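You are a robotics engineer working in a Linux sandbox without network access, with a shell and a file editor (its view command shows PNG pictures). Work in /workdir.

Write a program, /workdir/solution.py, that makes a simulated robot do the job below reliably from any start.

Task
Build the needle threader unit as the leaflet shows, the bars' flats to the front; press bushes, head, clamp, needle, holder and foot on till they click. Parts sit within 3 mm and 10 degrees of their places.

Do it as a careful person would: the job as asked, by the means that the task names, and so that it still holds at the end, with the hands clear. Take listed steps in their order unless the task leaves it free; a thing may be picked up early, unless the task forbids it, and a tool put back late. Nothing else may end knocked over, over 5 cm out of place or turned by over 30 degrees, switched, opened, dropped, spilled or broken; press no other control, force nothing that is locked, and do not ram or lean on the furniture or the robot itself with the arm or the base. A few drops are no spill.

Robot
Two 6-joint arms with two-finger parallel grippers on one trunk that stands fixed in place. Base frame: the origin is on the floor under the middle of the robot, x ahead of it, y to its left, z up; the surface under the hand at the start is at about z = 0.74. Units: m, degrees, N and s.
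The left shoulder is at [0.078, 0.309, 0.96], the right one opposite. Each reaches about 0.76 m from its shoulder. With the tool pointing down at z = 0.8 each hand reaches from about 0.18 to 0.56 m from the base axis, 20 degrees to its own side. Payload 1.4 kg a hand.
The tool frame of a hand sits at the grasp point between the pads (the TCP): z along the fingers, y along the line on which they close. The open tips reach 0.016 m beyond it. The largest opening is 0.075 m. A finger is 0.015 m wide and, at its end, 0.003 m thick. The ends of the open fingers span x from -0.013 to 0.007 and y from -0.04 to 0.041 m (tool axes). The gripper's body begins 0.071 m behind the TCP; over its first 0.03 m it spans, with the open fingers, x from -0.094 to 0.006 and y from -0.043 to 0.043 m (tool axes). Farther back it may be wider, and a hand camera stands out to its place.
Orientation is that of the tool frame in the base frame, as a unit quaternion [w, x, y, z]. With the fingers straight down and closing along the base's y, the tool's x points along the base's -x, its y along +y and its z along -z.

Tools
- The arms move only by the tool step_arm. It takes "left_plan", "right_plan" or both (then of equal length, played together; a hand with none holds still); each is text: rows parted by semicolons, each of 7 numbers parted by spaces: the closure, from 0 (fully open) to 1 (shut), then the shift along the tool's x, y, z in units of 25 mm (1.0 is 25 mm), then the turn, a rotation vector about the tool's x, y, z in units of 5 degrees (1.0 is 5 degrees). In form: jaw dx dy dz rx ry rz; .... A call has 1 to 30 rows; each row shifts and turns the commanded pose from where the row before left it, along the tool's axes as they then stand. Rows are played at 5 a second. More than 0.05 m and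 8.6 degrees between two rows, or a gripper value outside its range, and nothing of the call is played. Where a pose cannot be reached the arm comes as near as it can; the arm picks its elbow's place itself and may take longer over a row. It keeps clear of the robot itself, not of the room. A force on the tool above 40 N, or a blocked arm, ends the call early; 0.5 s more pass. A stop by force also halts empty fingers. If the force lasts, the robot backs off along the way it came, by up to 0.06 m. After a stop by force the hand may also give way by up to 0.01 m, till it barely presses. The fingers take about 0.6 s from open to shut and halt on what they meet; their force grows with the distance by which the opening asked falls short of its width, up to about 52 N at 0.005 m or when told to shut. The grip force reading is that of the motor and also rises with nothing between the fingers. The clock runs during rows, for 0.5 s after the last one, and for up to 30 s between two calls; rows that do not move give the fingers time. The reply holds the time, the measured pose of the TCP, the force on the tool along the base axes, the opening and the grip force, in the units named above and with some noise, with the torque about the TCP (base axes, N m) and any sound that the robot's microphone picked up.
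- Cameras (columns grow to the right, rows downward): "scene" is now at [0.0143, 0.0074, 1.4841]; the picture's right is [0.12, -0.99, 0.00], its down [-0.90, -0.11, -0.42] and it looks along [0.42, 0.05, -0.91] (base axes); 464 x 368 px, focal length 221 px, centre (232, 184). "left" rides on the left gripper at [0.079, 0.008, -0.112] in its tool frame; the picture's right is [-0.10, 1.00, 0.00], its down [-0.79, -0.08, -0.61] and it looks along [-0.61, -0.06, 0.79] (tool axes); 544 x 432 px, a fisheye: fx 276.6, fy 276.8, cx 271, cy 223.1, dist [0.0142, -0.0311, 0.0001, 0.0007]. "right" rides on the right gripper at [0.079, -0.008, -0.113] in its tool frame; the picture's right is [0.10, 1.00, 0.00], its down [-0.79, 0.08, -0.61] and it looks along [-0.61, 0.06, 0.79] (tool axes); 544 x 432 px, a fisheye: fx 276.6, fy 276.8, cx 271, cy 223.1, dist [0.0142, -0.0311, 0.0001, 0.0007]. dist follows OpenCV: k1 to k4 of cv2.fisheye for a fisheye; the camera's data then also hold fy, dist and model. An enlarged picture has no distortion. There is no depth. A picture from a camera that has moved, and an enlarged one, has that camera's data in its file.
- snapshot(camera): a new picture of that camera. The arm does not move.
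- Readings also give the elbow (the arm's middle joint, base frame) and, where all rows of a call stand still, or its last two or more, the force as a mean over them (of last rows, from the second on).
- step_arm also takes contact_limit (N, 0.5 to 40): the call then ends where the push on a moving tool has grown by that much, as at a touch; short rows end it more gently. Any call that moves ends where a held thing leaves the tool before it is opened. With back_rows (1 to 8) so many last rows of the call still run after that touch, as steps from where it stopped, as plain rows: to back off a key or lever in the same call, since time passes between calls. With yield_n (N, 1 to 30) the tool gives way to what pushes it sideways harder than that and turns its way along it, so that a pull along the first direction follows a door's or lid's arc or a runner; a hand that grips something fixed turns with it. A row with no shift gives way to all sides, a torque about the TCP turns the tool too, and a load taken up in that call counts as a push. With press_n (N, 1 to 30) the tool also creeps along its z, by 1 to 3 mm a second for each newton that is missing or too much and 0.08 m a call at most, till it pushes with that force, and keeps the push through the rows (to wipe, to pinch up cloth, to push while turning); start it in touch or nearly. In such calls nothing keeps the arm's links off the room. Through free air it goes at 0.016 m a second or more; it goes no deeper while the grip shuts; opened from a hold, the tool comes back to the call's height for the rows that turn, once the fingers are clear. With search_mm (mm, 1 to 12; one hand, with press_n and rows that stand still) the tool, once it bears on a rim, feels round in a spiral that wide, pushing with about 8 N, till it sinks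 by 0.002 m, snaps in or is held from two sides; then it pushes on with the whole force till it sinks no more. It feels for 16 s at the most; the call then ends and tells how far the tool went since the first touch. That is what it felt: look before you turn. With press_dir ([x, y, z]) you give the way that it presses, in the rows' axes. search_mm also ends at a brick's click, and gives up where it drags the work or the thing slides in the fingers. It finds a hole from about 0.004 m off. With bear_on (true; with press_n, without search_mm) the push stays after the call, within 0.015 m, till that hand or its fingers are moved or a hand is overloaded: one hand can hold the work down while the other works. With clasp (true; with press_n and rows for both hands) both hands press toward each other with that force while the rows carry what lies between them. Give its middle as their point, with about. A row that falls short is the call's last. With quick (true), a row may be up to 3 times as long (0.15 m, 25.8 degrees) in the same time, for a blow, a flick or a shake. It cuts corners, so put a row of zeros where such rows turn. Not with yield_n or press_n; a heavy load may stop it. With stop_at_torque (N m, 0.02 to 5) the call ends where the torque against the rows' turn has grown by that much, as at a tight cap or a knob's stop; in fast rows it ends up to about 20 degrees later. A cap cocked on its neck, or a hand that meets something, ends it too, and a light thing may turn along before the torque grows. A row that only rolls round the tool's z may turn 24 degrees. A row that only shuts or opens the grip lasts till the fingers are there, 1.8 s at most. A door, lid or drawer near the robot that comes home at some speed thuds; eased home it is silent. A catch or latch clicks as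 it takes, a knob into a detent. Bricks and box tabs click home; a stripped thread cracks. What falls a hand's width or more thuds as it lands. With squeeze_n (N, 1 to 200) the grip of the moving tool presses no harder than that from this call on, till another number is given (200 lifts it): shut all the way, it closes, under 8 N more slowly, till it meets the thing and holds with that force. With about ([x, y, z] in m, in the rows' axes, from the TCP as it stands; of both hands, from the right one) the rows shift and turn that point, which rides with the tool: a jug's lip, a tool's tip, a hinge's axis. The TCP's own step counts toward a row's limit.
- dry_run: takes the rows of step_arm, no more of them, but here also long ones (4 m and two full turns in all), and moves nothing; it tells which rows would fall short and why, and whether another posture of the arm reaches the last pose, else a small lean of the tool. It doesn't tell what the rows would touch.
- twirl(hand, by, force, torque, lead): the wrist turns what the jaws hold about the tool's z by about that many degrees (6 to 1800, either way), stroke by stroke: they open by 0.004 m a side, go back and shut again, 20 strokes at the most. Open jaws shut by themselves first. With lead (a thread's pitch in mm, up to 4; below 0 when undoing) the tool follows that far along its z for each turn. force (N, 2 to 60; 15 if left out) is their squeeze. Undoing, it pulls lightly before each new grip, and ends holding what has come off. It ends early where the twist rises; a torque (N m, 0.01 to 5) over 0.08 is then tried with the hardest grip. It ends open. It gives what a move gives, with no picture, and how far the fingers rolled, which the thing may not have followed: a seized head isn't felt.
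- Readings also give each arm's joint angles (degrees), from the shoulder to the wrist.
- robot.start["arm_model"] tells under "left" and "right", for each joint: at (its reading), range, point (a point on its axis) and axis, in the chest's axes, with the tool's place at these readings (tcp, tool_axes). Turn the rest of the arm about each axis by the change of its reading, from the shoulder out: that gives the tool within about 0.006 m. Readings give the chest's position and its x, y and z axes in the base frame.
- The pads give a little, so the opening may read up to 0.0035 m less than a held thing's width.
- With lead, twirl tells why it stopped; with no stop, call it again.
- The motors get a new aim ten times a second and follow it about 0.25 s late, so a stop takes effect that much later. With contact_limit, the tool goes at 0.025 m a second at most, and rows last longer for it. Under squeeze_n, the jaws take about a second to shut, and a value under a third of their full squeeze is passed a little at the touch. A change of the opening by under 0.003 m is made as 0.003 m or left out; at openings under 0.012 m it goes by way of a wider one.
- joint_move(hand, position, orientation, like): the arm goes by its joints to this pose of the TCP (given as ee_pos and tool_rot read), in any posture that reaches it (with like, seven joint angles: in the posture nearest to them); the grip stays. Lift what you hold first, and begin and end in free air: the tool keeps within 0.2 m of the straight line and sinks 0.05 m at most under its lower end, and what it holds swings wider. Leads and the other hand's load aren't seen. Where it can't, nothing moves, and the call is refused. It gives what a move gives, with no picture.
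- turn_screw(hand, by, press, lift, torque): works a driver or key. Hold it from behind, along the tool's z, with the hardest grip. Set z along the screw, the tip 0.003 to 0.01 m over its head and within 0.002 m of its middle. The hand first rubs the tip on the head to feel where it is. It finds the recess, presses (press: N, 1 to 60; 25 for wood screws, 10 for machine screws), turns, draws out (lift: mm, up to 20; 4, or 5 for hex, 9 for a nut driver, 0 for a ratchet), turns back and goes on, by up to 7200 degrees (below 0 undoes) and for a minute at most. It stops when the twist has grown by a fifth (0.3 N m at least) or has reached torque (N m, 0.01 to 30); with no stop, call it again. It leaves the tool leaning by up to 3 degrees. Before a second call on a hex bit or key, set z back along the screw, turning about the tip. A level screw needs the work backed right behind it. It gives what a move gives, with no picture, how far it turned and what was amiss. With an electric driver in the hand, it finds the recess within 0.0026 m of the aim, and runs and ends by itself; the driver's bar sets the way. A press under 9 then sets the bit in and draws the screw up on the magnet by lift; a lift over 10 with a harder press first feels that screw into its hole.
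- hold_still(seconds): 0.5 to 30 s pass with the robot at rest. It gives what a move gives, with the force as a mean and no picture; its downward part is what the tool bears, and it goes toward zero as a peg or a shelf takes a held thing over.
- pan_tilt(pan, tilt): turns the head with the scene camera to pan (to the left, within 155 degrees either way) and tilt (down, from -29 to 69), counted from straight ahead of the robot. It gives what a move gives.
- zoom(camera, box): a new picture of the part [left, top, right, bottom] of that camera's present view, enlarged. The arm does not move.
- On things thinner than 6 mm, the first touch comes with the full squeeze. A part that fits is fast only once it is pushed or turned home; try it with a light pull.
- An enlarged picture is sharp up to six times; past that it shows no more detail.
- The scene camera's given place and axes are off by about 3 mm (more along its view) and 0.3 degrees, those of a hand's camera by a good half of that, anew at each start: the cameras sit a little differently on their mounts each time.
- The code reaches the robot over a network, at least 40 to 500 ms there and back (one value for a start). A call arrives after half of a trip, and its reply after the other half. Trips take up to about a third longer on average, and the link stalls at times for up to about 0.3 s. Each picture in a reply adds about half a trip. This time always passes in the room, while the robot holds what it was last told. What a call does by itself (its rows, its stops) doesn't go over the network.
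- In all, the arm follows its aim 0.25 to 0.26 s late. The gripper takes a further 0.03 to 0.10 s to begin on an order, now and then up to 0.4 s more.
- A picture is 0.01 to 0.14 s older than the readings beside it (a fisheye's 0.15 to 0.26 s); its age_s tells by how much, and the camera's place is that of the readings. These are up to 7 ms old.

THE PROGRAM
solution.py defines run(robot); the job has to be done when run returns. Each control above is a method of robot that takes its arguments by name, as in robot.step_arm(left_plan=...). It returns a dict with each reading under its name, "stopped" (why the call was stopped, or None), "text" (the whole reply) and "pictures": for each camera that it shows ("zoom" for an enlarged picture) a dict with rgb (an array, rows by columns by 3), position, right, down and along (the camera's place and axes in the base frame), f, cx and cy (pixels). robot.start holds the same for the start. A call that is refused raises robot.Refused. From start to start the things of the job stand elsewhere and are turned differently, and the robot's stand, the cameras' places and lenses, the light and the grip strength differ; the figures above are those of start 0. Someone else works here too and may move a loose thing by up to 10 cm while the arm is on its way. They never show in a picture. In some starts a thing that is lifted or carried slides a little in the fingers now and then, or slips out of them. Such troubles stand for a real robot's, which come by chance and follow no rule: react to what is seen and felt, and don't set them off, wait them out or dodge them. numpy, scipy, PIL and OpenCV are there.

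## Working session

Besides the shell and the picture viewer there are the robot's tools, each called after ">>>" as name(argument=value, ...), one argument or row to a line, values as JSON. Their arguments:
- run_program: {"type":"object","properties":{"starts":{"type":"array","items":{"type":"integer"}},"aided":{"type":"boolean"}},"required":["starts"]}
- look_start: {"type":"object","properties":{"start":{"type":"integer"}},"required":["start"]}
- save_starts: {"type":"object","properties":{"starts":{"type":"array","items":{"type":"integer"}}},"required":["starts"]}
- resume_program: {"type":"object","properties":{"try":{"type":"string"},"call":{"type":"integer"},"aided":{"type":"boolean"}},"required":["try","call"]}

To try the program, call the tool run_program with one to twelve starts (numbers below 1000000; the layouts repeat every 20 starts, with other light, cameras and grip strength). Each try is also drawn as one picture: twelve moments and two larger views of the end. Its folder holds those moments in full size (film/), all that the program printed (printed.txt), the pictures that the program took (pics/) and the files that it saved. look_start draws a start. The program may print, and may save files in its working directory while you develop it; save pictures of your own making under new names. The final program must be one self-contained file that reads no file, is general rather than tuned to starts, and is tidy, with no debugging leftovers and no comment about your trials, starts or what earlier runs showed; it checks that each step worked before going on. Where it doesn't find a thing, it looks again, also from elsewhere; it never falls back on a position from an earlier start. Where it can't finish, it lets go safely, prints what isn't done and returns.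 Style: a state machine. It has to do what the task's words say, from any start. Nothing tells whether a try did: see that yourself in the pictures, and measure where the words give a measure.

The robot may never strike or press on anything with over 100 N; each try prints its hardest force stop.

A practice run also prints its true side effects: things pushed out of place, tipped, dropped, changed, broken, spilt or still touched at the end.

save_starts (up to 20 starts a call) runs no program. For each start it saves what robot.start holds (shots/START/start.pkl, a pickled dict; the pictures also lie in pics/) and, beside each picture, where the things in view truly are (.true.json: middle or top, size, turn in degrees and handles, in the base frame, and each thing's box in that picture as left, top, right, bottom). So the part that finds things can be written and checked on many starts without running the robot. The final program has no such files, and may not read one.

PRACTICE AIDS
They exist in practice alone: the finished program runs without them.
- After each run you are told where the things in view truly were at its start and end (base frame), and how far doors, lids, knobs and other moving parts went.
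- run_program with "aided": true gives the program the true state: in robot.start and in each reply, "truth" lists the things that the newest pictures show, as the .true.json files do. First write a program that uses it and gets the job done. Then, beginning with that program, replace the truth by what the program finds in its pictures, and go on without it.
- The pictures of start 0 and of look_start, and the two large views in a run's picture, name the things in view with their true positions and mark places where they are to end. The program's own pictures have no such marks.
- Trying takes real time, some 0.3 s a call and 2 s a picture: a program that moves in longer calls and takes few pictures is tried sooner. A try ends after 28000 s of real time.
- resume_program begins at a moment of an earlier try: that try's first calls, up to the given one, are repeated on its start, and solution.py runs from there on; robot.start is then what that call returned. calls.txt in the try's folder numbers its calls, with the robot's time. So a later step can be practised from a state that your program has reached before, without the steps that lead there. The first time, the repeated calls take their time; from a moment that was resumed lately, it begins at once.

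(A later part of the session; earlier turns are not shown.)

```bash
cd /workdir; cat src/s6*.py src/s7*.py
```

```text
# ---------------------------------------------------------------- the bench: where things are, and finding them

def resting_poses(part):
    """The poses in which the part can lie on a level surface at height zero."""
    hulls = [ConvexHull(solid.points) for solid in part.shape.solids if solid.planes is not None or isinstance(solid, Wire)]
    centre = np.average([h.points.mean(0) for h in hulls], axis=0, weights=[h.volume for h in hulls])
    points = part.shape.points - centre
    poses = []
    for down in ConvexHull(points).equations[:, :3]:
        axes = levelling(-down)
        rocked = unit(np.c_[circle(0, 0, 0.12, 16), -np.ones(16)]) @ axes
        stable = (points @ rocked.T).max(0).min() > (points @ down).max() - 0.005
        if stable and all(abs(down[2] + T[2, 2]) > 0.2 if part.yaws is None else -down @ T[2, :3] < 0.9 for T in poses):
            poses.append(pose(-axes @ centre * [1, 1, 0] - UP * (part.shape.points @ axes[2]).min(), axes))
    return poses


def settled(part, T):
    """The pose in which the part comes to rest when it is let go at T, touching a level surface."""
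    up = min((rest[2, :3] for rest in resting_poses(part)), key=lambda up: abs(tilt(T) - np.arccos(up[2].clip(-1, 1)) / DEG) if part.yaws is None else -up @ T[2, :3])
    if part.yaws is None:
        up = np.r_[unit(T[2, :2]) * np.linalg.norm(up[:2]), up[2]]
    rest = pose(T[:3, 3], levelling(T[:3, :3] @ up) @ T[:3, :3])
    return raised(rest, carry(T, part.shape.points)[:, 2].min() - carry(rest, part.shape.points)[:, 2].min())


def levelling(direction):
    """The least turn that makes this direction point up."""
    axis = np.cross(direction, UP)
    return turn((unit(axis) if np.linalg.norm(axis) > 1e-6 else np.eye(3)[1]) * np.arccos(np.clip(direction[2], -1, 1)))


def upright(T):
    """The pose with its lean taken out."""
    return pose(T[:3, 3], levelling(T[:3, 2]) @ T[:3, :3])


def tilt(T):
    """The angle, in degrees, between the pose's z and the vertical."""
    return np.arccos(np.clip(T[2, 2], -1, 1)) / DEG


class Bench:
    """The board with its stands, the frame and the parts."""

    def __init__(self, robot):
        self.robot = robot
        shapes = make_shapes()
        self.board = Body('board', np.eye(4), None, shapes['mat'], weight=0.3)
        self.stands, self.frame, self.room = (Body(name, np.eye(4), self.board, shapes[name]) for name in ('stands', 'frame', 'room'))
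        self.plate = Body('plate', np.eye(4), None, Shape(box(-120, 163, -420, 420, 835, 869)))
        self.parts = make_parts()
        for part in self.parts:
            part.shape = shapes['bush' if 'bush' in part.name else part.name.replace(' ', '_')]
            if part.home:
                part.put(self.board, pose(part.home))
        self.named = {body.name: body for body in self.parts + [self.frame]}
        self.frame.seat = np.eye(4)
        self.rods = [self.named[name] for name in ('presser bar', 'needle bar', 'shaft')]

    def things(self, but=None):
        return [self.board, self.stands, self.frame] + [part for part in self.parts if part.known and part is not but]

    def obstacles(self, but=None):
        return self.things(but)[1:] + [self.room, self.plate]

    def seat_place(self, part, height=0.0):
        """Where the part's origin is when it is so high over its seat, as its carrier now stands."""
        carrier = self.named[part.onto]
        return carry(carrier.world() @ inverse(carrier.seat), part.seat[:3, 3] + height * UP)

    def push_fit_under(self, part):
        """The fitted push fit that the work on this part is likeliest to pull out."""
        return min((other for other in self.parts if other.press and other.done), key=lambda other: np.linalg.norm((other.seat - part.seat)[:2, 3]))

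    def off_board(self, places):
        """How far outside the board's outline the places are; below zero on it."""
        x, y, _ = carry(inverse(self.board.local), places).T
        return np.maximum(np.abs(x + 25) - 150, np.abs(y) - 310)

    def floor_under(self, places):
        """The level on which a loose part rests at these places."""
        on_base = np.all(np.abs(carry(inverse(self.frame.world()), places)[:, :2]) < [55, 75], axis=1)
        return np.where(on_base, BASE, np.where(self.off_board(places) > 4, TABLE, MAT))

    # the head's camera

    def view(self, camera=None, box=None):
        if box is None:
            picture = self.robot.snapshot(camera='scene')['pictures']['scene']
        else:
            picture = self.robot.zoom(camera='scene', box=box)['pictures']['zoom']
        return View(picture, camera or Body('head', camera_pose(picture)))

    def face(self, place):
        self.robot.pan_tilt(pan=np.arctan2(place[1], place[0]) / DEG, tilt=min(np.arctan2(730, np.hypot(*place[:2])) / DEG, 68))

    def close_up(self, whole, place, width):
        return self.view(whole.camera, whole.box_round(place, width, 0.79))

    def guess_board(self, view):
        """A rough pose of the board from the green patch that is most like it."""
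        red, green, blue = cv2.GaussianBlur(view.image, (0, 0), 1).transpose(2, 0, 1)
        guesses = []
        for limit in np.linspace(-0.04, 0.1, 8):
            count, labels, stats, _ = cv2.connectedComponentsWithStats(((green - red > limit * (green + red)) & (green > 1.1 * blue)).astype(np.uint8))
            for k in np.flatnonzero(stats[1:, cv2.CC_STAT_AREA] > 1500) + 1:
                points = view.on_level(np.argwhere(labels == k)[:, ::-1] + 0.5, BOARD_HEIGHT)[:, :2].astype(np.float32)
                yaw = ((cv2.minAreaRect(points)[2] + 45) % 90 - 45) * DEG
                (near, right), (far, left) = np.percentile(points @ about(2, yaw)[:2, :2], [0.2, 99.8], axis=0)
                misfit = abs(left - right - 606) + max(far - near - 290, 0.3 * (290 - far + near))
                guesses.append((misfit, pose(about(2, yaw) @ [far - 118, (left + right) / 2, BOARD_HEIGHT], about(2, yaw))))
        return min(guesses, key=lambda guess: guess[0], default=(np.inf, None))

    def find_board(self):
        for pan, tilt in ((0, 60), (25, 58), (-25, 58), (0, 45)):
            self.robot.pan_tilt(pan=pan, tilt=tilt)
            whole = self.view()
            misfit, guess = self.guess_board(whole)
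            if misfit < 80:
                self.board.local, self.board.cov = guess, spread([12, 12, 2], [0.2, 0.2, 2])
                fit = Fit([self.close_up(whole, guess[:3, 3], 170)], self.things(), self.things() + [self.plate], [self.board])
                fit.search([8, 4, 2])
                fit.refine([2, 1.5, 1, 1])
                if fit.support([self.stands, self.frame])[0] > 0.2:
                    self.board.local = upright(self.board.local)
                    return True
        return False

    # loose parts

    def scale(self, view):
        """Pixels to the mm on the bench, in the middle of the picture."""
        return view.focal[0] / np.linalg.norm(view.on_level(view.size / 2, BOARD_HEIGHT) - view.world()[:3, 3])

    def contrast(self, view):
        """A map, from 0 to 1, of how much each pixel stands out from its surroundings."""
        if 'contrast' not in view.maps:
            smooth = cv2.GaussianBlur(view.rgb, (0, 0), 0.8)
            change = np.log(smooth + 15.0) - np.log(cv2.medianBlur(smooth, min(2 * int(23 * self.scale(view)) + 1, 255)) + 15.0)
            light = change.mean(2)
            view.maps['contrast'] = np.clip(np.maximum(np.abs(light) / 0.3, np.linalg.norm(change - light[..., None], axis=2) / 0.16) - 0.5, 0, 1)
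        return view.maps['contrast']

    def strangers(self, view, others):
        """Pixels at which something lies that the model does not explain, the most marked first."""
        scale = self.scale(view)
        known = view.cover(others + [self.stands, self.plate] + self.things()[3:], 4) | view.cover([self.frame], 4) & ~bronze(view.image)
        for solid in self.board.shape.solids[0], self.room.shape.solids[1]:
            for ring in solid.points.reshape(2, -1, 3):
                cv2.polylines(known, [view.project(carry(self.board.local, ring)).astype(np.int32)], True, 1, 3)
        marked = cv2.GaussianBlur(self.contrast(view) * (1 - known), (0, 0), 4 * scale)
        rows, columns = np.nonzero((marked > 0.1) & (marked == cv2.dilate(marked, np.ones((int(14 * scale) | 1,) * 2))))
        return np.c_[columns, rows][np.argsort(-marked[rows, columns])] + 0.5

    def match(self, part, view, place, radius, others):
        """Lays the part, within radius of the place, in the resting pose that fits the picture best; gives how well."""
        around = others + [body for body in self.things(part) if body is self.board or body.shape.reaches(body.world(), place, 110)]
        part.parent, part.cov = None, spread(1.5, 6)
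        grid = np.mgrid[-1:1:17j, -1:1:17j, 0:1].reshape(3, -1).T * radius
        width = max(round(np.ptp(view.project(place + grid[:2]), axis=0).max()), 2)
        trials = []
        for rest, floor in product(resting_poses(part), (TABLE, MAT, BASE)):
            middle, level = carry(rest, sum(part.shape.bounds) / 2), self.board.local[2, 3] + floor
            spot = view.on_level(view.project(place), level + middle[2])
            possible = self.floor_under(spot + grid) == floor
            for yaw in range(0, 1 if part.yaws is None and abs(rest[2, 2]) > 0.99 else 360, 15) if possible.any() else ():
                part.local = pose(spot, about(2, yaw * DEG)) @ pose(-middle) @ rest
                found = view.samples([part], [part] + around)
                if len(found['owner']) > 8:
                    pixels, normals, _ = view.linearise(found['points'], found['along'], [], [])
                    shifts = view.project(spot + grid[possible]) - view.project(spot)
                    u, v = np.clip(pixels + shifts[:, None], 0, view.size - 1).astype(int).transpose(2, 0, 1)
                    scores = view.closeness(width)[View.bins(normals), v, u] @ found['weight'] / (found['weight'].sum() + 10)
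                    trials.append((scores.max(), pose(grid[possible][scores.argmax()]) @ part.local))
        results = [(0, part.local)]
        for _, part.local in sorted(trials, key=lambda trial: -trial[0])[:6]:
            part.cov = lying_spread(part.local, radius / 8, 6)
            fit = Fit([view], [part], [part] + around, [part])
            fit.refine([width, width / 2 + 0.5, 1.5, 1])
            fit.resample()
            share, count = fit.support([part])
            filled = np.average(self.contrast(view), weights=view.cover([part]) + 1e-9)
            results.append((share * count / (count + 15) * min(filled / 0.4, 1), part.local))
        quality, part.local = max(results, key=lambda result: result[0])
        return quality

    def patches(self):
        """Places round which enlarged pictures cover the board and the table near it."""
        return carry(self.board.local, [(x, y, 0) for x in (-110, 100) for y in (-235, 0, 235)])

    def overview(self, others):
        """Pictures of all patches from the head."""
        self.face(self.board.local[:3, 3])
        whole = self.view()
        whole.camera.cov = spread(6, 0.4)
        views = [self.close_up(whole, place, 110) for place in self.patches()]
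        fit = Fit(views, self.things(), self.things() + others + [self.plate], [whole.camera])
        fit.search([10, 6, 3])
        fit.refine([2, 1.5, 1, 1])
        return views

    def scan(self, part, views, others):
        """The poses at which the pictures may show the loose part, the likeliest first."""
        finds = []
        for view in views:
            pixels = [pixel for pixel in self.strangers(view, others) if view.contains(pixel, 12) and
                      ('bush' not in part.name or bronze(cv2.getRectSubPix(view.image, (15, 15), tuple(pixel))).mean() > 0.25)]
            places = [view.on_level(pixel, BOARD_HEIGHT + 4) for pixel in pixels]
            for place in [place for place in places if self.off_board(place) < 110 and carry(inverse(self.board.local), place)[0] < 190][:10]:
                finds.append((self.match(part, view, place, 9, others) + 0.08 * (tilt(part.local) < 10), part.local))
        places = [place for quality, place in sorted(finds, key=lambda find: -find[0]) if quality > 0.25]
        return [place for k, place in enumerate(places) if all(np.linalg.norm(place[:3, 3] - better[:3, 3]) > 22 for better in places[:k])]


def lying_spread(T, shift, degrees):
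    """The covariance, in its own axes, of a pose that is only free to slide and swivel on a level surface."""
    back = block_diag(T[:3, :3].T, T[:3, :3].T)
    return back @ spread([shift, shift, 0.3], [1.5, 1.5, degrees]) @ back.T


def bronze(image):
    red, green, blue = image.transpose(2, 0, 1)
    return (red > 1.12 * green) & (green > 1.45 * blue)


# ---------------------------------------------------------------- planning grips and routes

LANDING_LEANS = range(-32, 46, 4)
LYING = 12      # the cost of leaving a part lying

def grip_pose(part, yaw, lean):
    """The tool's pose, in the part's axes, for a grip from that direction."""
    axes = tool_axes(yaw, lean)
    place = part.grip - axes @ [5.4 - 4.2 * max(0, 1 - lean / 30), 0, 15.5]
    place[2] = part.grip[2] - min(axes[2] @ [x, 0, 15.5] for x in (-3.6, 6.2))
    return pose(place, axes)


class Space:
    """The room that the things on the bench leave to a hand; where it is tight, less is spared and more grips are tried."""

    def __init__(self, bodies, tight=False):
        self.bodies, self.tight = bodies, tight
        self.frames = [inverse(body.world()) for body in self.bodies]
        self.yaws = range(-180, 180, 4 if tight else 15)

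    def clear(self, place, radius):
        return all(body.shape.distance(carry(back, [place]), radius) >= radius for body, back in zip(self.bodies, self.frames) if body.name != 'room')

    def room(self, hand, T, opening, limit, held=None):
        """The least room round the hand at pose T; the palm is given some more than the fingers."""
        pieces = [(finger.shape, T @ pose((0, sign * opening / 2, 0)), 0) for finger, sign in zip(hand.fingers, (1, -1))]
        pieces += [(hand.tool.shape, T, -2 if self.tight else 9)] + ([(held.shape, T @ held.local, 0)] if held else [])
        return min(self.arm_room(hand, T, limit), *(body.shape.gap(shape, back @ place, limit + extra) - extra
                                                    for shape, place, extra in pieces for body, back in zip(self.bodies, self.frames)))

    def arm_room(self, hand, T, limit):
        """The least room round the forearm and the wrist."""
        q, radius = joints(hand.side, T @ hand.misread), 40 if self.tight else 48
        if q is None:
            return limit
        elbow, wrist, centre = joint_frames(hand.side, q)[0][2:5]
        points = np.r_[np.linspace(elbow, wrist, 9), np.linspace(wrist, centre, 3)[1:]]
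        return min(body.shape.distance(carry(back, points), limit + radius) for body, back in zip(self.bodies, self.frames)) - radius

    def hidden(self, eye, place):
        """The share of the surroundings of a place that is hidden from the eye."""
        points = place + np.c_[circle(0, 0, 8, 8), np.ones(8)]
        return np.any([body.shape.hides(carry(back, points), carry(back, eye)) for body, back in zip(self.bodies, self.frames)], axis=0).mean()

    def route(self, hand, goal, opening, held=None):
        """Joint angles to pass on a free way to the goal, or None."""
        ends = hand.tool.local, goal
        last = hand.errors.joints_for(goal)
        if last is None:
            return None
        rooms = [min(self.room(hand, T, opening, 25, held) - 1.5, 16) for T in ends]
        ample, widening = (13, [0.05, 0.05, 0]) if self.tight else (22, [0.2, 0.2, 0.04])

        def free(path):
            for start, end in zip([hand.q] + path, path):
                for q in np.linspace(start, end, int(np.abs(end - start).max() / (1.5 * DEG)) + 2)[1:]:
                    T = hand.errors.true_pose(q)
                    need = min(ample, *(room + np.linalg.norm((T[:3, 3] - E[:3, 3]) * widening) for room, E in zip(rooms, ends)))
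                    if self.room(hand, T, opening, need + 1, held) < need:
                        return False
            return True

        def over(T, height, inward):
            place = T[:3, 3] + unit(np.r_[60 - T[0, 3], 300 * hand.side - T[1, 3], 0]) * inward
            for lean in (0, 12, 24, 36, -12, -24):
                via = pose((*place[:2], max(height, place[2])), turn(np.cross(unit(T[:3, 3] - [60, 300 * hand.side, 0]), UP) * lean * DEG) @ T[:3, :3])
                if hand.margin(via) > 3:
                    return [hand.errors.joints_for(via)]
            return []

        if free([last]):
            return [last]
        for height in np.arange(min(T[2, 3] for T in ends) + 35, 1150, 35):
            for inward in (0, 60, -40):
                first, second = (over(T, height, inward) if inward or height > T[2, 3] + 10 else [] for T in ends)
                for path in (first, second, first + second):
                    if path and free(path + [last]):
                        return path + [last]
        return None


class Station:
    """A grip on a part at one end of its journey, with what speaks against it."""

    def __init__(self, hand, part, place, grip, rise, fitting=False):
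        self.hand, self.part, self.place, self.grip, self.rise, self.fitting = hand, part, place, grip, rise, fitting
        self.tool, self.gate, self.cost, self.checked = place @ grip, rise - 12, np.inf, False
        self.width = self.opening = self.way_out = self.stand_off = None
        if hand.margin(self.tool) < 0:
            return
        q, high = (hand.errors.joints_for(T) for T in (self.tool, raised(self.tool, rise)))
        margin = min(joint_margin(q), joint_margin(high))
        if margin > 3:
            strain = -(part.press + 3) * jacobian(hand.side, q)[2] / STIFFNESS * bool(fitting and part.press)
            stretch = np.exp((45 * DEG - min(q[2], high[2])) / (12 * DEG))
            if joint_margin(q + strain) > 2:
                self.cost = (4 * np.exp(-(margin - 3) / 7) + (10 if fitting else 2) * stretch + ((q[4] - np.pi / 2) / DEG / 50) ** 2 + (q[5] / DEG / 80) ** 2
                             + np.sum((strain[3:] / (12 * DEG)) ** 2) + np.linalg.norm(self.tool[:2, 3] - [60, 300 * hand.side]) / 400
                             + sum(1.5 for T in part.failures if np.abs(step_between(T, self.tool) / np.repeat([15, 7 * DEG], 3)).max() < 1))

    def fits(self, gap):
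        """Whether fingers that have closed to this gap may hold the part."""
        return max(self.part.width - 3.5 if tilt(self.place) < 15 else self.part.width / 2 - 0.8, 0.2) < gap < self.width + 1.5

    def backed(self, T, distance=None):
        return pose(self.way_out * (distance or self.stand_off)) @ T

    def slack(self):
        """The error with which the fingers may close: along them, across them and upward."""
        across = self.tool[:3, 1]
        return np.column_stack([1.2 * np.cross(across, UP), 0.7 * across, UP * (2 if self.part.lift > 20 else 0.6)])

    def find_way_out(self, space):
        """Chooses the fingers' opening and the shortest straight way that takes them clear of the part; gives its cost."""
        hand, whole = self.hand, Space(space.bodies + [Body('part', self.place, None, self.part.shape)], space.tight)
        ways = [way for angle in (0, 25, -25, 50) for way in [self.tool[:3, :3] @ about(1, -angle * DEG) @ -UP] if way[2] > 0.15]
        for play in (14, 10, 7):
            self.opening = max(self.width + play, 13)
            if space.room(hand, self.tool, self.opening + 2, 1) < 0.6:
                continue
            for self.stand_off in (35, 50, 65, 80):
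                for self.way_out in ways:
                    end = self.backed(self.tool)
                    if hand.margin(end) > 3 and whole.room(hand, end, self.opening, 13) > 12 and all(
                            space.room(hand, self.backed(self.tool, d), self.opening + 2 + min(d / 10, 3), 4) > min(0.6 + d / 15, 3)
                            for d in np.arange(4, self.stand_off, 6)):
                        return (14 - play) / 3 + self.stand_off / 60
        return np.inf

    def check(self, space):
        """Adds what the neighbours have against it: the fingers' play and the camera's view."""
        self.checked, hand = True, self.hand
        self.width = self.part.width if abs(self.grip[2, 1]) < 0.5 else np.ptp(self.part.shape.points @ self.grip[:3, 1])
        heights = np.r_[np.arange(0, self.rise, 6), self.rise]
        if any(space.room(hand, raised(self.tool, h), self.width, 2) < 0.6 + min(h / 10, 1) for h in heights):
            self.cost = np.inf
        else:
            self.cost += self.find_way_out(space) + 4 * sum(space.hidden(carry(T, hand.mount[:3, 3]), carry(T @ inverse(self.grip), self.part.grip))
                                                            for T in (raised(self.tool, self.rise), self.tool))


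def cheapest(pairs, space):
    """Yields the possible pairs of stations, given as (extra cost, pick, place), the best first."""
    while pairs := [pair for pair in pairs if pair[1].cost + pair[2].cost < np.inf]:
        best = _, pick, place = min(pairs, key=lambda pair: pair[0] + pair[1].cost + pair[2].cost)
        if pick.checked and place.checked:
            pairs.remove(best)
            yield pick, place
        else:
            (place if pick.checked else pick).check(space)


def plan_transfer(bench, hands, part, space, start):
    """The best pair of stations for taking the upright part from start to its seat, or None."""
    seat, pairs = bench.frame.world() @ part.seat, []
    for hand in hands:
        for lean in (0, 4, 8, 12, 16, 20, 25, 30, 35, 40, 45, 50):
            picks = [Station(hand, part, start, grip_pose(part, yaw, lean), part.lift) for yaw in part.yaws or space.yaws]
            places = [Station(hand, part, seat, grip_pose(part, yaw, lean), part.gate + 12, True) for yaw in part.yaws or range(-180, 180, 15)]
            combined = zip(picks, places) if part.yaws else ((a, b) for a in picks if a.cost < np.inf for b in places)
            pairs += [(((lean - 25) / 18) ** 2, a, b) for a, b in combined]
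    return next(cheapest(pairs, space), None)


def loose_grips(part, start, space):
    """Grips on a part in any resting pose, in its axes, each with how far it is off the middle; the fingers close along the floor."""
    if tilt(start) < 15:
        return [(0, grip_pose(part, yaw, lean)) for yaw in part.yaws or space.yaws for lean in (0, 10, 20, 30, 40, 50)]
    heading, floor = np.arctan2(start[1, 2], start[0, 2]) / DEG, carry(start, part.shape.points)[:, 2].min()
    grips = []
    for yaw in range(-180, 180, 15) if tilt(start) > 165 else heading + np.arange(0, 360, 90):
        for lean, ahead, above in product(range(-32, 46, 7), *([(0, 3, 6), (2, 5)] if space.tight else [(0,), (2,)])):
            axes = tool_axes(yaw, lean)
            middle = part.grip + 2.4 * UP if abs(start[:3, 2] @ axes[:, 1]) < 0.5 else sum(part.shape.bounds) / 2
            tool = pose(carry(start, middle) - axes @ [1.3, 0, 11] + np.cross(axes[:, 1], UP) * ahead, axes)
            lowest = carry(tool, [(-3.6, 0, 15.5), (6.2, 0, 15.5)])[:, 2].min()
            grips.append((ahead + above, inverse(start) @ raised(tool, max(floor + above - lowest, 0))))
    return grips


def landing_cost(grip, lean):
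    """What speaks against letting go of a part with the hand leaning so: it should come to stand, or else to lie."""
    angle = tilt(tool_axes(0, lean) @ grip[:3, :3].T)
    return angle / 5 if angle < 16 else LYING + abs(angle - 78) / 8 if 45 < angle < 120 else np.inf


def relay_picks(bench, hands, part, space, start, limit=np.inf):
    """Yields the stations for picking up a part that is to be set down again, the most promising first."""
    picks = []
    for off, grip in loose_grips(part, start, space):
        cost = min(landing_cost(grip, lean) for lean in LANDING_LEANS)
        picks += [(cost + off / 2, pick, pick) for hand in hands if cost < limit for pick in [Station(hand, part, start, grip, part.lift)]]
    return (pick for pick, _ in cheapest(picks, space))


def plan_relay(bench, hands, part, space, start):
    """The best pair of stations for setting the part down on the board, more upright or handier than it is, or None."""
    radius = 15 + np.ptp(part.shape.points[:, :2], axis=0).max() / 2
    spots = [spot for spot in carry(bench.board.local, np.mgrid[-155:101:25, -275:276:25, 0:1].reshape(3, -1).T + 0.2 * UP) if space.clear(spot + 6 * UP, radius)]
    for pick in islice(relay_picks(bench, hands, part, space, start), 6):
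        hand, grip, pairs = pick.hand, pick.grip, []
        handy = np.array([330, 150 * hand.side, BOARD_HEIGHT])
        for spot in sorted(spots, key=lambda spot: np.linalg.norm(spot - handy))[:60:4]:
            bearing = np.arctan2(spot[1] - 300 * hand.side, spot[0] - 60) / DEG
            for yaw in bearing + np.array([0, -50, 50, -95, 95]):
                for lean in sorted(LANDING_LEANS, key=lambda lean: landing_cost(grip, lean))[:4]:
                    place = pose(spot, tool_axes(yaw, lean) @ grip[:3, :3].T)
                    place = raised(place, spot[2] - carry(place, part.shape.points)[:, 2].min())
                    pairs.append((landing_cost(grip, lean) + np.linalg.norm(spot - handy) / 100, pick, Station(hand, part, place, grip, 20)))
        tried = []
        for _, place in cheapest(pairs, space):
            rest = settled(part, place.place)
            if all(np.abs(rest - other)[:3, 3].max() > 30 or rest[:3, 2] @ other[:3, 2] < 0.9 for other in tried):
                if plan_transfer(bench, hands, part, space, rest) if tilt(rest) < 15 else any(relay_picks(bench, hands, part, space, rest, LYING)):
                    return pick, place
                tried.append(rest)
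            if len(tried) > 4:
                break
    return None


def plan_move(bench, hands, part):
    """The stations for the part's next move: to its seat if that can be, and with room to spare if that can be."""
    start = part.world()
    for loose in bench.rods:
        loose.local = loose.seat if loose.done else loose.local
    for space in Space(bench.obstacles(part)), Space(bench.obstacles(part), tight=True):
        stations = tilt(start) < 15 and plan_transfer(bench, hands, part, space, start) or plan_relay(bench, hands, part, space, start)
        if stations:
            return stations
    return None
```

```bash
cd /workdir; cat src/s8*.py
```

```text
# ---------------------------------------------------------------- the job

HOVER = 4.5     # how far over its gate a part is lined up
TRIES = 30      # plans and searches for one part
MISSES = 5      # attempts at a seat with one grip
TROUBLES = 25   # interrupted states in all


class Job:
    """The state machine. Each state is a method that gives the next one."""

    def __init__(self, robot):
        self.robot, self.bench = robot, Bench(robot)
        self.hands = [Hand(robot, 'left'), Hand(robot, 'right')]
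        self.hand = self.part = self.pick = self.place = self.grip = self.hold = None
        self.tries = self.misses = self.releases = self.troubles = self.width = 0
        self.vacant, self.silent = [], []

    def run(self, state=None):
        state = state or self.survey
        while state:
            try:
                state = state()
            except (Interrupted, self.robot.Refused) as trouble:
                print(f'{state.__name__} was cut short: {trouble}')
                self.troubles += 1
                state = self.report if self.troubles > 2 * TROUBLES else state if state in (self.survey, self.finish) else self.recover

    def spent(self):
        """Counts a try, and tells whether it is time to give up."""
        self.tries += 1
        return self.tries > TRIES or self.troubles > TROUBLES

    # seeing

    def held(self, hand):
        return next((part for part in self.bench.parts if part.parent is hand.tool), None)

    def holding(self):
        """Whether the fingers' gap still suits the part; on the needle they may read as shut."""
        return self.hand.gap > self.width / 2 - 0.4

    def observe(self, hand, box, free, but):
        """Fits the hand's pose, and those of the free parts, to a new picture; gives None where the bench does not bear the fit out."""
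        view = hand.view(box)
        hand.tool.cov = hand.errors.predict(hand.q)
        bodies = [body for body in self.bench.things(but) if view.takes_in(body)] or [self.bench.board]
        rods = [body for body in self.bench.rods if body.done and body in bodies]
        for body in rods:
            body.local, body.cov = body.seat, spread([0.2, 0.2, 0.05], [0.35, 0.35, 2])
        fit = Fit([view], bodies, bodies + hand.screens + [self.bench.plate], [hand.tool, *free])
        fit.solve(rods)
        support, count = fit.support([body for body in bodies if body is not self.part and body.weight > 0.2])
        if support < 0.28 and count > 150:
            for body, prior in zip(fit.free, fit.priors):
                body.local = prior
            return None
        hand.errors.correct(hand.q, hand.tool.local, fit.cov[:6, :6])
        for k, part in enumerate(free, 1):
            part.cov = fit.cov[6 * k:6 * k + 6, 6 * k:6 * k + 6]
        return fit

    def look(self, hand, places=None, size=130, free=(), but=None):
        """Corrects the poses by a picture: a whole one, or one enlarged round some places."""
        frame = self.bench.frame
        for attempt in range(3):
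            if fit := self.observe(hand, None if places is None else hand.lens.box_round(places, size * (1 + attempt / 3)), free, but):
                return fit
            hand.errors.doubt()
            frame.cov = spread([6, 6, 0.05], [0.05, 0.05, 3])
            self.observe(hand, None, [frame] if attempt else [], but)
        raise Interrupted('the pictures do not show the bench where it should be')

    def see_part(self):
        """Looks at the part that is to be picked up; tells whether the picture shows it."""
        part, loose = self.part, self.part.parent is None
        if loose:
            part.cov = part.cov + lying_spread(part.local, 0.5, 2)
        fit = self.look(self.hand, carry(part.world(), part.grip), 160, [part] if loose else [])
        if loose and tilt(part.local) < 15:
            part.local = upright(part.local)
        return fit.support([part])[0] > (1.5 * part.proof if loose else 0.25)

    def landmark(self):
        """A place beside the held part's goal that is rich in edges."""
        return carry(self.bench.frame.world(), (0, 5, 96)) if self.place.fitting else self.spot()

    def see_held(self, whole=False):
        """Looks at the held part and its goal, and notices if it has slid in the fingers; gives how well it shows."""
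        hand, part = self.hand, self.part
        part.local, part.cov = self.hold
        fit = self.look(hand, None if whole else [part.world()[:3, 3] + 8 * UP, self.landmark()], 130 if self.place.fitting else 200, [part])
        steady, other = part.local, Fit(fit.views, [part], fit.obstacles, [part])
        part.local, part.cov = self.hold[0], self.hold[1] + sliding_spread(steady)
        sliding = Fit(fit.views, [part], fit.obstacles, [part])
        sliding.solve()
        slid, step = part.local, step_between(steady, part.local)
        gained = sliding.support([part], step)
        part.local = steady
        lost = other.support([part], step)
        if gained[0] > lost[0] + 0.1 + 3 / (min(gained[1], lost[1]) + 1):
            part.local, self.hold = slid, (slid, sliding.cov + spread(0.3, 0.6))
            return sliding.support([part])[0]
        return other.support([part])[0]

    def feel_rim(self):
        """A part that bears on the gate's rim tells what the camera judges worst: how far away it is."""
        part, error = self.part, min(self.depth() - self.place.gate, 3)
        if error > 0 or error < -2.5 and part in self.bench.rods and self.place.fitting:
            sight = part.local[:3, 3] - self.hand.camera.local[:3, 3]
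            part.local = pose(sight * error / -(self.hand.tool.local[2, :3] @ sight)) @ part.local
            self.hold = part.local, spread(0.25, 0.6)

    def viewpoints(self, hand):
        x, y, _ = self.bench.board.local[:3, 3]
        return [pose((min(x - 70, 380), max(y * hand.side + across, 10) * hand.side, BOARD_HEIGHT + height), tool_axes(yaw * hand.side, 15))
                for across, height, yaw in ((110, 240, -20), (170, 200, 10))]

    def sweep(self):
        """Yields sets of pictures of the bench, each with what screens them: from the head first, then from the hands."""
        yield self.bench.overview([]), []
        for hand in self.hands:
            for goal in self.viewpoints(hand):
                self.go(hand, goal)
                whole = self.look(hand).views[0]
                yield [hand.view(whole.box_round(place, 220)) for place in self.bench.patches() if whole.contains(whole.project(place))], hand.screens
            self.park(hand)

    def unvisited(self, T):
        return all(np.linalg.norm(T[:3, 3] - place) > 10 for place in self.vacant)

    # moving

    def go(self, hand, goal, opening=None):
        """Moves the hand round the things to the goal; the fingers take a new opening at the end that has more room for that."""
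        held = self.held(hand)
        spaces = [Space(self.bench.obstacles(held), tight) for tight in (False, True)]
        if opening:
            here, there = (min(spaces[1].room(hand, T, gap, 8) for gap in np.linspace(hand.gap, opening, 5)) for T in (hand.tool.local, goal))
            if here >= there:
                opening = hand.open_to(opening)
        path = next(filter(None, (space.route(hand, goal, hand.gap, held) for space in spaces)), None)
        if path is None:
            raise Interrupted('there is no free way')
        hand.travel(path)
        if opening:
            hand.open_to(opening)

    def park(self, hand):
        if np.abs(hand.q - hand.rest).max() > 10 * DEG:
            self.go(hand, hand.errors.true_pose(hand.rest))

    def spot(self, height=0.0):
        """Where the part's origin is when it is so high over its goal."""
        return self.bench.seat_place(self.part, height) if self.place.fitting else self.place.place[:3, 3] + height * UP

    def target(self, height):
        """The tool's pose that holds the part so high over its goal."""
        return pose(self.spot(height), (self.place.tool @ inverse(self.grip))[:3, :3]) @ inverse(self.part.local)

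    def depth(self):
        """How far the part is over its goal."""
        return self.part.world()[2, 3] - self.spot()[2]

    def stations_below(self):
        """Those of the two stations at or over which the part is."""
        return [station for station in (self.pick, self.place) if np.linalg.norm((self.part.world() - station.place)[:2, 3]) < 12]

    def coax(self, height):
        """Lowers the part by the shoulder alone, and stirs it where it bears on a rim; tells whether it got below that height."""
        hand, base = self.hand, self.hand.q
        rate = -hand.miss(hand.tool.local, self.part.local[:3, 3])[1][2, 1]
        turns = hand.lead(np.ones(6), base)[1] + np.array([-0.5, *(self.depth() - height + np.array([0, 2.5, 5]))]) / rate
        for first, last in zip(turns, turns[1:]):
            if self.depth() > height:
                hand.play([base + np.eye(6)[1] * angle for angle in np.linspace(first, last, 4)])
        for radius in (0.5, 1.2, 2):
            if self.depth() > height:
                hand.wiggle(radius)
        return self.depth() <= height

    # states: finding the next part

    def survey(self):
        """Finds the board, and tunes each hand to it."""
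        for hand in self.hands:
            hand.jump(hand.rest)
        if self.troubles > TROUBLES or not self.bench.find_board():
            return self.report
        for hand in self.hands:
            hand.calibrate()
            for goal in self.viewpoints(hand):
                self.go(hand, goal)
                self.look(hand)
            self.park(hand)
        return self.choose

    def choose(self):
        self.part = next((part for part in self.bench.parts if not part.done), None)
        self.tries, self.releases, self.vacant, self.hand = 0, 0, [], None
        if self.part is None:
            return self.finish
        self.part.weight = 1
        for hand in self.hands:
            hand.clicks = 0
        return self.plan if self.part.known else self.search

    def search(self):
        """Takes the part to be on its stand, unless that was seen empty; else looks the bench over for it."""
        part, board = self.part, self.bench.board
        if self.spent():
            return self.finish
        if part.home and self.unvisited(board.local @ pose(part.home)):
            part.put(board, pose(part.home))
            return self.plan
        twins = [other for other in self.bench.parts if other.shape is part.shape and not other.done]
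        for twin in twins:
            twin.parent, twin.known = None, False
        for hand in self.hands:
            self.park(hand)
        for views, screens in self.sweep():
            for twin, place in zip(twins, filter(self.unvisited, self.bench.scan(part, views, screens))):
                twin.put(None, place)
            if part.known:
                return self.plan
        self.tries, self.vacant = self.tries + 5, []
        return self.search

    def plan(self):
        part = self.part
        if self.spent():
            return self.finish
        stations = plan_move(self.bench, self.hands, part)
        if stations is None:
            return self.miss_part
        self.pick, self.place = stations
        if part.parent is self.bench.named[part.onto]:
            self.pick = self.place
            part.local = part.local if part.yaws else pose(part.local[:3, 3])
        self.hand, self.misses = self.pick.hand, 0
        return self.approach

    def miss_part(self):
        """The part is not to be had where it was taken to be."""
        self.vacant.append(self.part.world()[:3, 3])
        return self.search

    # states: picking it up

    def approach(self):
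        hand, part = self.hand, self.part
        self.park(self.hands[hand is self.hands[0]])
        hand.jump(hand.q)
        self.go(hand, self.pick.backed(part.world() @ self.pick.grip), self.pick.opening)
        if part.parent is None:
            self.look(hand, but=part)
            return self.identify
        self.look(hand)
        self.see_part()
        return self.grasp

    def identify(self):
        """A close look at a loose part, which may be gone, or lie otherwise than it seemed from afar."""
        part, planned = self.part, self.part.local
        middle = carry(planned, sum(part.shape.bounds) / 2)
        view = self.look(self.hand, middle, 180, but=part).views[0]
        if self.bench.match(part, view, middle, 14, self.hand.screens) < 1.5 * part.proof:
            part.put(None, planned)
            return self.miss_part
        found = part.local
        if not part.yaws and found[:3, 2] @ planned[:3, 2] > 0.9:
            found = pose(found[:3, 3], turn(np.cross(planned[:3, 2], found[:3, 2])) @ planned[:3, :3])
        part.put(None, found)
        if not self.see_part():
            return self.miss_part
        change = step_between(planned, part.local) / np.repeat([2, 8 * DEG], 3)
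        return self.grasp if np.abs(change).max() < min(1 + self.tries / 4, 3) else self.plan

    def grasp(self):
        """Closes the fingers on the part. One that does not show on its stand or its seat is still felt for there."""
        hand, part, pick = self.hand, self.part, self.pick
        point, near = carry(inverse(pick.grip), part.grip), pick.backed(part.world() @ pick.grip, 14)
        hand.slide(near)
        hand.settle(near, point, 2 * np.eye(3), 4)
        hand.slide(part.world() @ pick.grip, 3)
        for attempt in range(3):
            off = hand.settle(part.world() @ pick.grip, point, pick.slack() * (1 if attempt else 1.4), 2.5 if part.yaws else 8)
            if attempt and off < 2:
                break
            seen = self.see_part()
            if part.parent is None and not seen:
                raise Interrupted(f'the {part.name} is not between the fingers')
        hand.grip(part.squeeze)
        if not pick.fits(hand.gap):
            if part.faint or not seen:
                part.known = False
                self.vacant.append(part.world()[:3, 3])
            raise Interrupted(f'the fingers closed to {hand.gap:.1f} mm')
        part.cov = part.cov + (lying_spread(part.local, 0.7, 2) if part.parent is None else spread(0, [0, 0, part.roll]))
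        self.look(hand, carry(part.world(), part.grip), 160, [part])
        part.attach(hand.tool, part.cov + spread(0.2, 0.5))
        self.grip, self.hold, self.width = pick.grip, (part.local, part.cov), hand.gap
        return self.insert if pick is self.place and self.releases % 3 else self.lift

    def lift(self):
        """Raises the part clear of its stand or its seat."""
        rise = max([8] + [station.place[2, 3] + station.rise + 3 - self.part.world()[2, 3] for station in self.stations_below()])
        self.hand.slide(raised(self.hand.tool.local, rise), 4, free=False)
        return self.carry

    # states: fitting it, or setting it down

    def carry(self):
        hand = self.hand
        self.go(hand, self.target(self.place.gate + 14))
        if self.misses:
            self.look(hand)
        else:
            self.see_held(whole=True)
        shown = self.see_held()
        return self.align if self.holding() and (hand.gap > 0.2 or shown > 0.1) else self.search

    def align(self):
        """Brings the part to a few mm short of the gate, on the arc along which the shoulder alone will lower it."""
        hand, part = self.hand, self.part
        for attempt in range(4):
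            goal, point = self.target(self.place.gate), part.local[:3, 3]
            way = unit(hand.miss(goal, point)[1][:3, 1])
            goal = pose(-HOVER * way) @ goal
            if attempt == 0:
                hand.slide(pose(-way) @ goal, 3)
            if hand.settle(goal, point, 0.5 * np.eye(3) + 1.6 * np.outer(way, way), 2.5 if part.yaws else 30) < 2 and attempt:
                break
            self.see_held()
        return self.engage

    def pressed(self):
        return self.place.fitting and self.part.press

    def engage(self):
        if self.coax(self.place.gate - 2.5):
            return self.insert
        if self.pressed() and self.depth() < self.place.gate - 1.2 + 0.4 * min(self.misses, 2):
            return self.press
        self.feel_rim()
        return self.back_off

    def insert(self):
        while self.depth() > 0.8:
            before = self.depth()
            self.hand.slide(self.target(max(before - 15, -1)), 3, free=False)
            if before - self.depth() < min(4, before / 3):
                if self.depth() < 3.5:
                    break
                if not self.coax(self.depth() - 2):
                    if self.pressed() or self.depth() < self.place.gate - 9:
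                        break
                    self.feel_rim()
                    return self.back_off
        return self.press if self.pressed() else self.release

    def press(self):
        """Pushes straight down, harder by steps. The click often comes only as the fingers open."""
        hand, part = self.hand, self.part
        base, push = hand.q, part.press + min(2 * (self.misses + self.releases), 4)
        try:
            for shares in (0.25, 0.25, 0.5, 0.5), (0.65, 0.75, 0.75, 0.75, 0.5), (0.7, 0.85, 1, 1, 1, 1, 0.75, 0.5):
                if hand.clicks <= 0:
                    hand.play([base + hand.pushing(part.local[:3, 3], share * push) for share in shares])
            hand.play([(hand.aim + hand.q) / 2, hand.q, hand.q])
        except Interrupted as stop:
            print(f'the push on the {part.name} ended: {stop}')
        if hand.clicks <= 0:
            self.see_held()
        return self.release if hand.clicks > 0 or self.depth() < 0.55 * part.gate else self.back_off

    def back_off(self):
        """Starts the fitting afresh; after too many misses the part goes back, to be gripped anew."""
        self.misses += 1
        if self.misses == MISSES:
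            self.part.failures += [self.pick.tool, self.place.tool]
            self.pick, self.place = self.place, self.pick
        if self.misses == 2 * MISSES and self.place in self.stations_below():
            self.hand.slide(self.target(0), 3, free=False)
        return self.lift if self.misses < 2 * MISSES else self.release

    def release(self):
        hand, part = self.hand, self.part
        hand.open_to(self.place.opening)
        if self.place.fitting:
            self.releases += 1
            part.put(None, pose(self.spot(), upright(part.world())[:3, :3]))
            part.attach(self.bench.named[part.onto], spread([0.3, 0.3, 2], [1, 1, 3]))
        else:
            part.put(None, settled(part, part.world()))
        hand.slide(self.place.backed(hand.tool.local))
        return self.check if self.place.fitting else self.search if part.home and self.misses >= MISSES else self.plan

    def check(self):
        """A push fit has to have clicked, and any other part to be seen at its seat."""
        hand, part = self.hand, self.part
        seated, top = part.local, carry(part.world(), (0, 0, part.shape.bounds[1][2]))
        for height in (0, 0, part.gate / 2):
            part.local, part.cov = stepped(seated, np.r_[height * UP, 0, 0, 0]), spread([0.3, 0.3, 2 + height / 1.5], [1, 1, 3])
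            fit = self.look(hand, [top + height * UP, self.landmark()], 130, [part])
            if seen := part.faint or fit.support([part])[0] > part.proof:
                break
        offset = step_between(seated, part.local)
        down = seen and offset[2] < (5 if part.faint else 2.5)
        if part.press and hand.clicks <= 0 and down and self.releases > 4:
            self.silent.append(part.name)
        elif not (hand.clicks > 0 if part.press else down):
            return self.plan if seen else self.search
        part.local, part.done, part.weight = stepped(seated, offset * [0, 0, 0, 0, 0, 1]), True, part.idle_weight
        if hand.clicks < 0:
            self.bench.push_fit_under(part).done = False
        return self.choose

    # states: troubles and the end

    def recover(self):
        """Works out from the fingers where an interrupted step has left the part."""
        hand, part = self.hand, self.part
        if hand is None:
            return self.search
        hand.wait(0.5)
        if part.parent is hand.tool:
            if self.holding():
                self.misses = self.misses if self.place.fitting else max(self.misses, MISSES - 2)
                return self.back_off
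            if self.place in self.stations_below() and self.depth() < self.place.gate:
                return self.release
            part.parent, part.known = None, False
        part.failures.append(self.pick.tool)
        for station in {self.pick, self.place}:
            if np.linalg.norm((hand.tool.local - station.tool)[:3, 3]) < 30:
                hand.open_to(station.opening)
                hand.slide(station.backed(hand.tool.local))
        return self.plan if part.known else self.search

    def finish(self):
        for hand in self.hands:
            self.park(hand)
        return self.report

    def report(self):
        missing = [part.name for part in self.bench.parts if not part.done]
        if self.silent:
            print('In place, but not heard to click: ' + ', '.join(self.silent))
        print('Not done: ' + ', '.join(missing) if missing else 'All parts are fitted.')


def sliding_spread(held):
    """The covariance, in its own axes, of a part that may slide and swivel between the pads; held is its pose in the tool's axes."""
    back = held[:3, :3].T
    shift = np.block([[back, back @ np.cross(np.eye(3), held[:3, 3] - [0, 0, 10]).T], [np.zeros((3, 3)), back]])
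    return shift @ spread([2, 0.1, 2], [0.3, 4, 0.3]) @ shift.T + spread([0, 0, 3.5], 0)


def run(robot):
    Job(robot).run()
```

```bash
cd /workdir; cat dev/sl.py; cat dev/harness.py; ls runs/043_start479; grep -n "return spring" runs/043_start479/printed.txt | head -5; wc -l runs/043_start479/printed.txt
```

```text
#!/usr/bin/env python3
# short log: sl.py run [from call] [to call] [pattern to drop]
import sys,re,glob
f=glob.glob(f'/workdir/runs/{sys.argv[1]}*/log.txt')[0]; a=int(sys.argv[2]) if len(sys.argv)>2 else 0; b=int(sys.argv[3]) if len(sys.argv)>3 else 9999
drop=sys.argv[4] if len(sys.argv)>4 else None; n=0
for l in open(f):
    m=re.match(r' *(\d+) +[\d.]+ ',l)
    if m: n=int(m.group(1))
    if a<=n<=b and not (drop and re.search(drop,l)):
        l=re.sub(r'sig \[[^]]*\] ','',l); l=re.sub(r'\S+ joints allow[^|]*\| ','',l); l=re.sub(r' +',' ',l.replace(', ',' ').replace('[ ','[')); print(l.strip()[:210])
import sys,os,traceback,copy
sys.path.insert(0,'/workdir/dev')
import ld
from ld import *
class Spy:
    def __init__(s,robot,n=0): s.r=robot; s.n=n; s.t=robot.start['time']; s.start=robot.start; s.Refused=robot.Refused; s.truth={}
    def __getattr__(s,name):
        f=getattr(s.r,name)
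        def call(**k):
            s.n+=1; r=f(**k); s.t=r.get('time',s.t)
            tx=r.get('text','')
            if r.get('truth'): s.truth=r['truth']
            if 'left_ft_torque' in r: s.last=r
            extra=[l for l in tx.split('\n') if not l.startswith(('time','left_','right_','chest','head pan'))] if name in('step_arm','hold_still','joint_move') else []
            ex=' | '.join(extra).strip()
            if r.get('stopped') or any(w in tx.lower() for w in ('click','thud','sound','heard','slip','left the')): log('   !!',name,r.get('stopped'),ex[:300])
            RAW.write(f'{s.n} {name} {str(k)[-160:]}\n   {ex[:300]}\n')
            return r
        return call
class P(pickle.Pickler):
    def persistent_id(s,o): return 'robot' if isinstance(o,Spy) else 'none' if isinstance(o,Shape) or (isinstance(o,np.ndarray) and o.size>100000) else None
class U(pickle.Unpickler):
    def persistent_load(s,i): return SPY if i=='robot' else None
    def find_class(s,m,n): return getattr(ld,n) if m=='ld' else super().find_class(m,n)
def log(*a): print(f'{SPY.n:4d} {SPY.t:6.1f}',*a,file=OUT,flush=True)
def deg(s): return np.asarray(s)/np.repeat([1,DEG],3)
NAMES={'shaft':'threader shaft','lever':'threader lever','rear bush':'bronze bush','front bush':'bronze bush','head':'threader head','clamp':'needle clamp','needle':'machine needle','holder':'foot holder','foot':'zigzag foot','frame':'head frame'}
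SAID={}
def truth(job):
    T=SPY.truth; SPY.truth={}
    if isinstance(T,dict): T=[t for v in T.values() for t in (v if isinstance(v,list) else [v])]
    for p in [job.bench.frame]+job.bench.parts:
        c=[t for t in T if t['name']==NAMES.get(p.name,p.name)]
        if not c or not getattr(p,'known',True): continue
        W=p.world(); m=carry(W,(p.shape.bounds[0]+p.shape.bounds[1])/2)
        t=min(c,key=lambda t:np.linalg.norm(np.array(t['centre'])*1000-m)); e=np.array(t['centre'])*1000-m
        if p is job.bench.frame and (SPY.n>20 or 'off' in SAID): SAID.setdefault('off',e)
        if 'off' not in SAID: return
        e=e-SAID['off']
        far=np.linalg.norm(e)>3.5 and len(c)>=1+('bush' in p.name) and np.linalg.norm(e-SAID.get(p.name,0))>2
        if far: SAID[p.name]=e
        if p is job.part or far: log('      MOVED' if far else '      true',p.name,e.round(1),'yaw %.0f/%.0f tilt %s/%.0f'%(t['yaw']+90,np.degrees(np.arctan2(W[1,0],W[0,0])),t.get('tilt'),np.degrees(np.arccos(min(W[2,2],1)))),np.array(t['centre'])*1000 if far else '')
def upgrade(job):
    b=job.bench; nb=Bench(SPY)
    fresh=Job(type('R',(),dict(start=pickle.load(open('/workdir/shots/0/start.pkl','rb')))))
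    for old,new in zip([job,b]+job.hands,[fresh,nb]+fresh.hands):
        for k,v in vars(new).items(): vars(old).setdefault(k,v)
    for p,n in zip(b.parts,nb.parts):
        for k,v in vars(n).items():
            if k not in('local','parent','cov','known','done','weight') and (k not in vars(p) or k in('home','seat','onto','gate','grip','width','yaws','lift','press','shape','squeeze','proof')): setattr(p,k,v)
        if p.done and p.parent is b.frame and p.onto!='frame':
            p.attach(b.named[p.onto],p.cov); p.weight=p.idle_weight
    for k in('board','stands','frame','room','plate'): getattr(b,k).shape=getattr(nb,k).shape
    for p in b.parts:
        if p.cov is None and p.parent is b.board: p.put(b.board,p.local) if p.known else None
    b.frame.seat=np.eye(4); b.rods=[b.named[r.name] for r in nb.rods]
    for h in job.hands:
        for f,sg in zip(h.fingers,(1,-1)): f.shape=finger_shape(sg)
        h.tool.shape=palm_shape(h.side); h.screens[2].shape=Shape(h.tool.shape.solids[0])
def main(robot,resume=None,stop=None,verbose=True,patch=None):
    global SPY,OUT,RAW
    OUT=open('log.txt','w'); RAW=open('raw.txt','w'); SPY=Spy(robot); os.makedirs('ov',exist_ok=True); os.makedirs('ck',exist_ok=True)
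    open('cat.py','w').write(ld.SRC)
    solve=Fit.solve
    def solve2(f,loose=()):
        t0=time.time(); pre=[(b.local,b.cov) for b in f.free+list(loose)]; solve(f,loose)
        v=f.views[0]; inn=[(b.name[:9],deg(step_between(p,b.local)).round(1).tolist()[(3 if b in loose else 0):]) for b,(p,c) in zip(f.free,pre)]
        job=JOB[0]; sp=''
        if job.part is not None and job.part in f.bodies: sp='part %.2f/%d'%f.support([job.part])
        if len(f.bodies)==1: log('      alt',sp,inn[0][1]); return
        log('   fit','W' if v.dist is not None else 'Z','all %.2f/%d'%f.support(f.bodies),sp,*[f'{n} {x}' for n,x in inn])
        truth(job)
        Image.fromarray(overlay(v,f.bodies,f.obstacles,dot=0.7)).save(f'ov/{SPY.n:04d}.jpg',quality=88)
    Fit.solve=solve2
    ose=Hand.settle
    def se(h,goal,point,*a):
        e=deg(h.miss(goal,point)[0]); n=SPY.n; r=ose(h,goal,point,*a); log('   settle',e.round(1),'%d ->'%(SPY.n-n),deg(h.miss(goal,point)[0]).round(1)); return r
    Hand.settle=se
    onu=Hand.nudge
    def nu(h,c):
        q=h.q; onu(h,c); log('      nudge',c/DEG,(h.q-q)/DEG)
    Hand.nudge=nu
    owi=Hand.wiggle
    def wi(h,r):
        d=JOB[0].depth(); T=h.tool.local; owi(h,r); log('   wiggle',r,'depth %.1f -> %.1f'%(d,JOB[0].depth()),h.tool.local[:3,3]-T[:3,3],'F',h.force)
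    Hand.wiggle=wi
    osl=Hand.slide
    def sl(h,goal,*a,**k):
        d=np.linalg.norm(goal[:3,3]-h.tool.local[:3,3]); osl(h,goal,*a,**k); log('   slide %.0f'%d,'miss',deg(h.miss(goal,np.zeros(3))[0]),'F',h.force,'gap %.1f'%h.gap)
    Hand.slide=sl
    opl=Hand.play; DATA=open('plays.pkl','wb')
    def pl(h,aims,**k):
        a0,q0,t0=h.aim.copy(),h.q.copy(),SPY.t
        try:
            opl(h,aims,**k)
            if NOW[0] in('press','engage') and sys._getframe(1).f_code.co_name!='wiggle':
                j=JOB[0]; W=j.part.world(); log('     push depth %.1f'%j.depth(),'xy',(W[:3,3]-j.bench.seat_place(j.part))[:2].round(1),'tilt',(W[:2,2]/DEG).round(1),'M',np.array(SPY.last[h.name+'_ft_torque']),'F',h.force)
        finally: pickle.dump(dict(side=h.side,a0=a0,q0=q0,aims=np.array(aims),q=h.q.copy(),t0=t0,t=SPY.t,state=NOW[0],by=sys._getframe(1).f_code.co_name,F=h.force,n=SPY.n),DATA); DATA.flush()
    Hand.play=pl
    if resume:
        job,state,n=U(open(resume,'rb')).load(); SPY.n=n; upgrade(job)
    else: job,state=Job(SPY),'survey'
    JOB[:]=[job]
    class Stop(BaseException): pass
    names=[n for n in Job.__dict__ if n in STATES]
    for nm in names:
        def wrap(nm,old):
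            def f(j):
                if nm in CHECK: OUT.write(f'# real {time.time()-T0:.0f}\n'); P(open(f'ck/{SPY.n:04d}_{nm}_{(j.part.name if j.part else "").replace(" ","_")}.pkl','wb')).dump((j,nm,SPY.n))
                if stop and stop(j,nm): raise Stop()
                info=''; NOW[0]=nm
                if nm=='approach':
                    g=lambda T:(round(np.degrees(np.arctan2(-T[0,1],T[1,1]))),round(np.degrees(np.arccos(min(-T[2,2],1)))))
                    info=f'{j.hand.name} {g(j.pick.tool)} {g(j.place.tool)} at {j.part.world()[:3,3].round()}'
                elif nm in('lift','carry','align','engage','insert','press','release','back_off'):
                    W=inverse(j.bench.frame.world())@j.part.world()
                    info=f'gap {j.hand.gap:.1f} off {W[:3,3]-j.part.seat[:3,3]} tilt {W[:2,2]/DEG} yaw {np.degrees(np.arctan2(W[1,0],W[0,0])):.1f}'
                    if nm in('lift','align'): info+=f' hold {deg(step_between(inverse(j.pick.grip),j.part.local))}'
                log(nm.upper(),j.part.name if j.part else '',info)
                try: return old(j)
                except (Interrupted,SPY.Refused) as e: log('   TROUBLE',e); raise
            f.__name__=nm
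            return f
        setattr(Job,nm,wrap(nm,getattr(Job,nm)))
    if patch: patch(job)
    try: job.run(getattr(job,state))
    except Stop: log('stopped by harness')
    except Exception: log(traceback.format_exc()); print(traceback.format_exc()[-600:])
T0=time.time(); JOB=[]; NOW=['']
STATES='survey choose search plan approach grasp lift carry align engage insert press release check recover finish report identify miss_part back_off'.split()
CHECK=('choose','plan','grasp','carry','align','press','search','recover')
calls.txt
cat.py
ck
film
film.png
log.txt
ov
pics
plays.pkl
printed.txt
raw.txt
solution.py
3:Not done: return spring, oil ring, lever, presser collar, stop collar, head, clamp, needle, holder, foot
3 runs/043_start479/printed.txt
```

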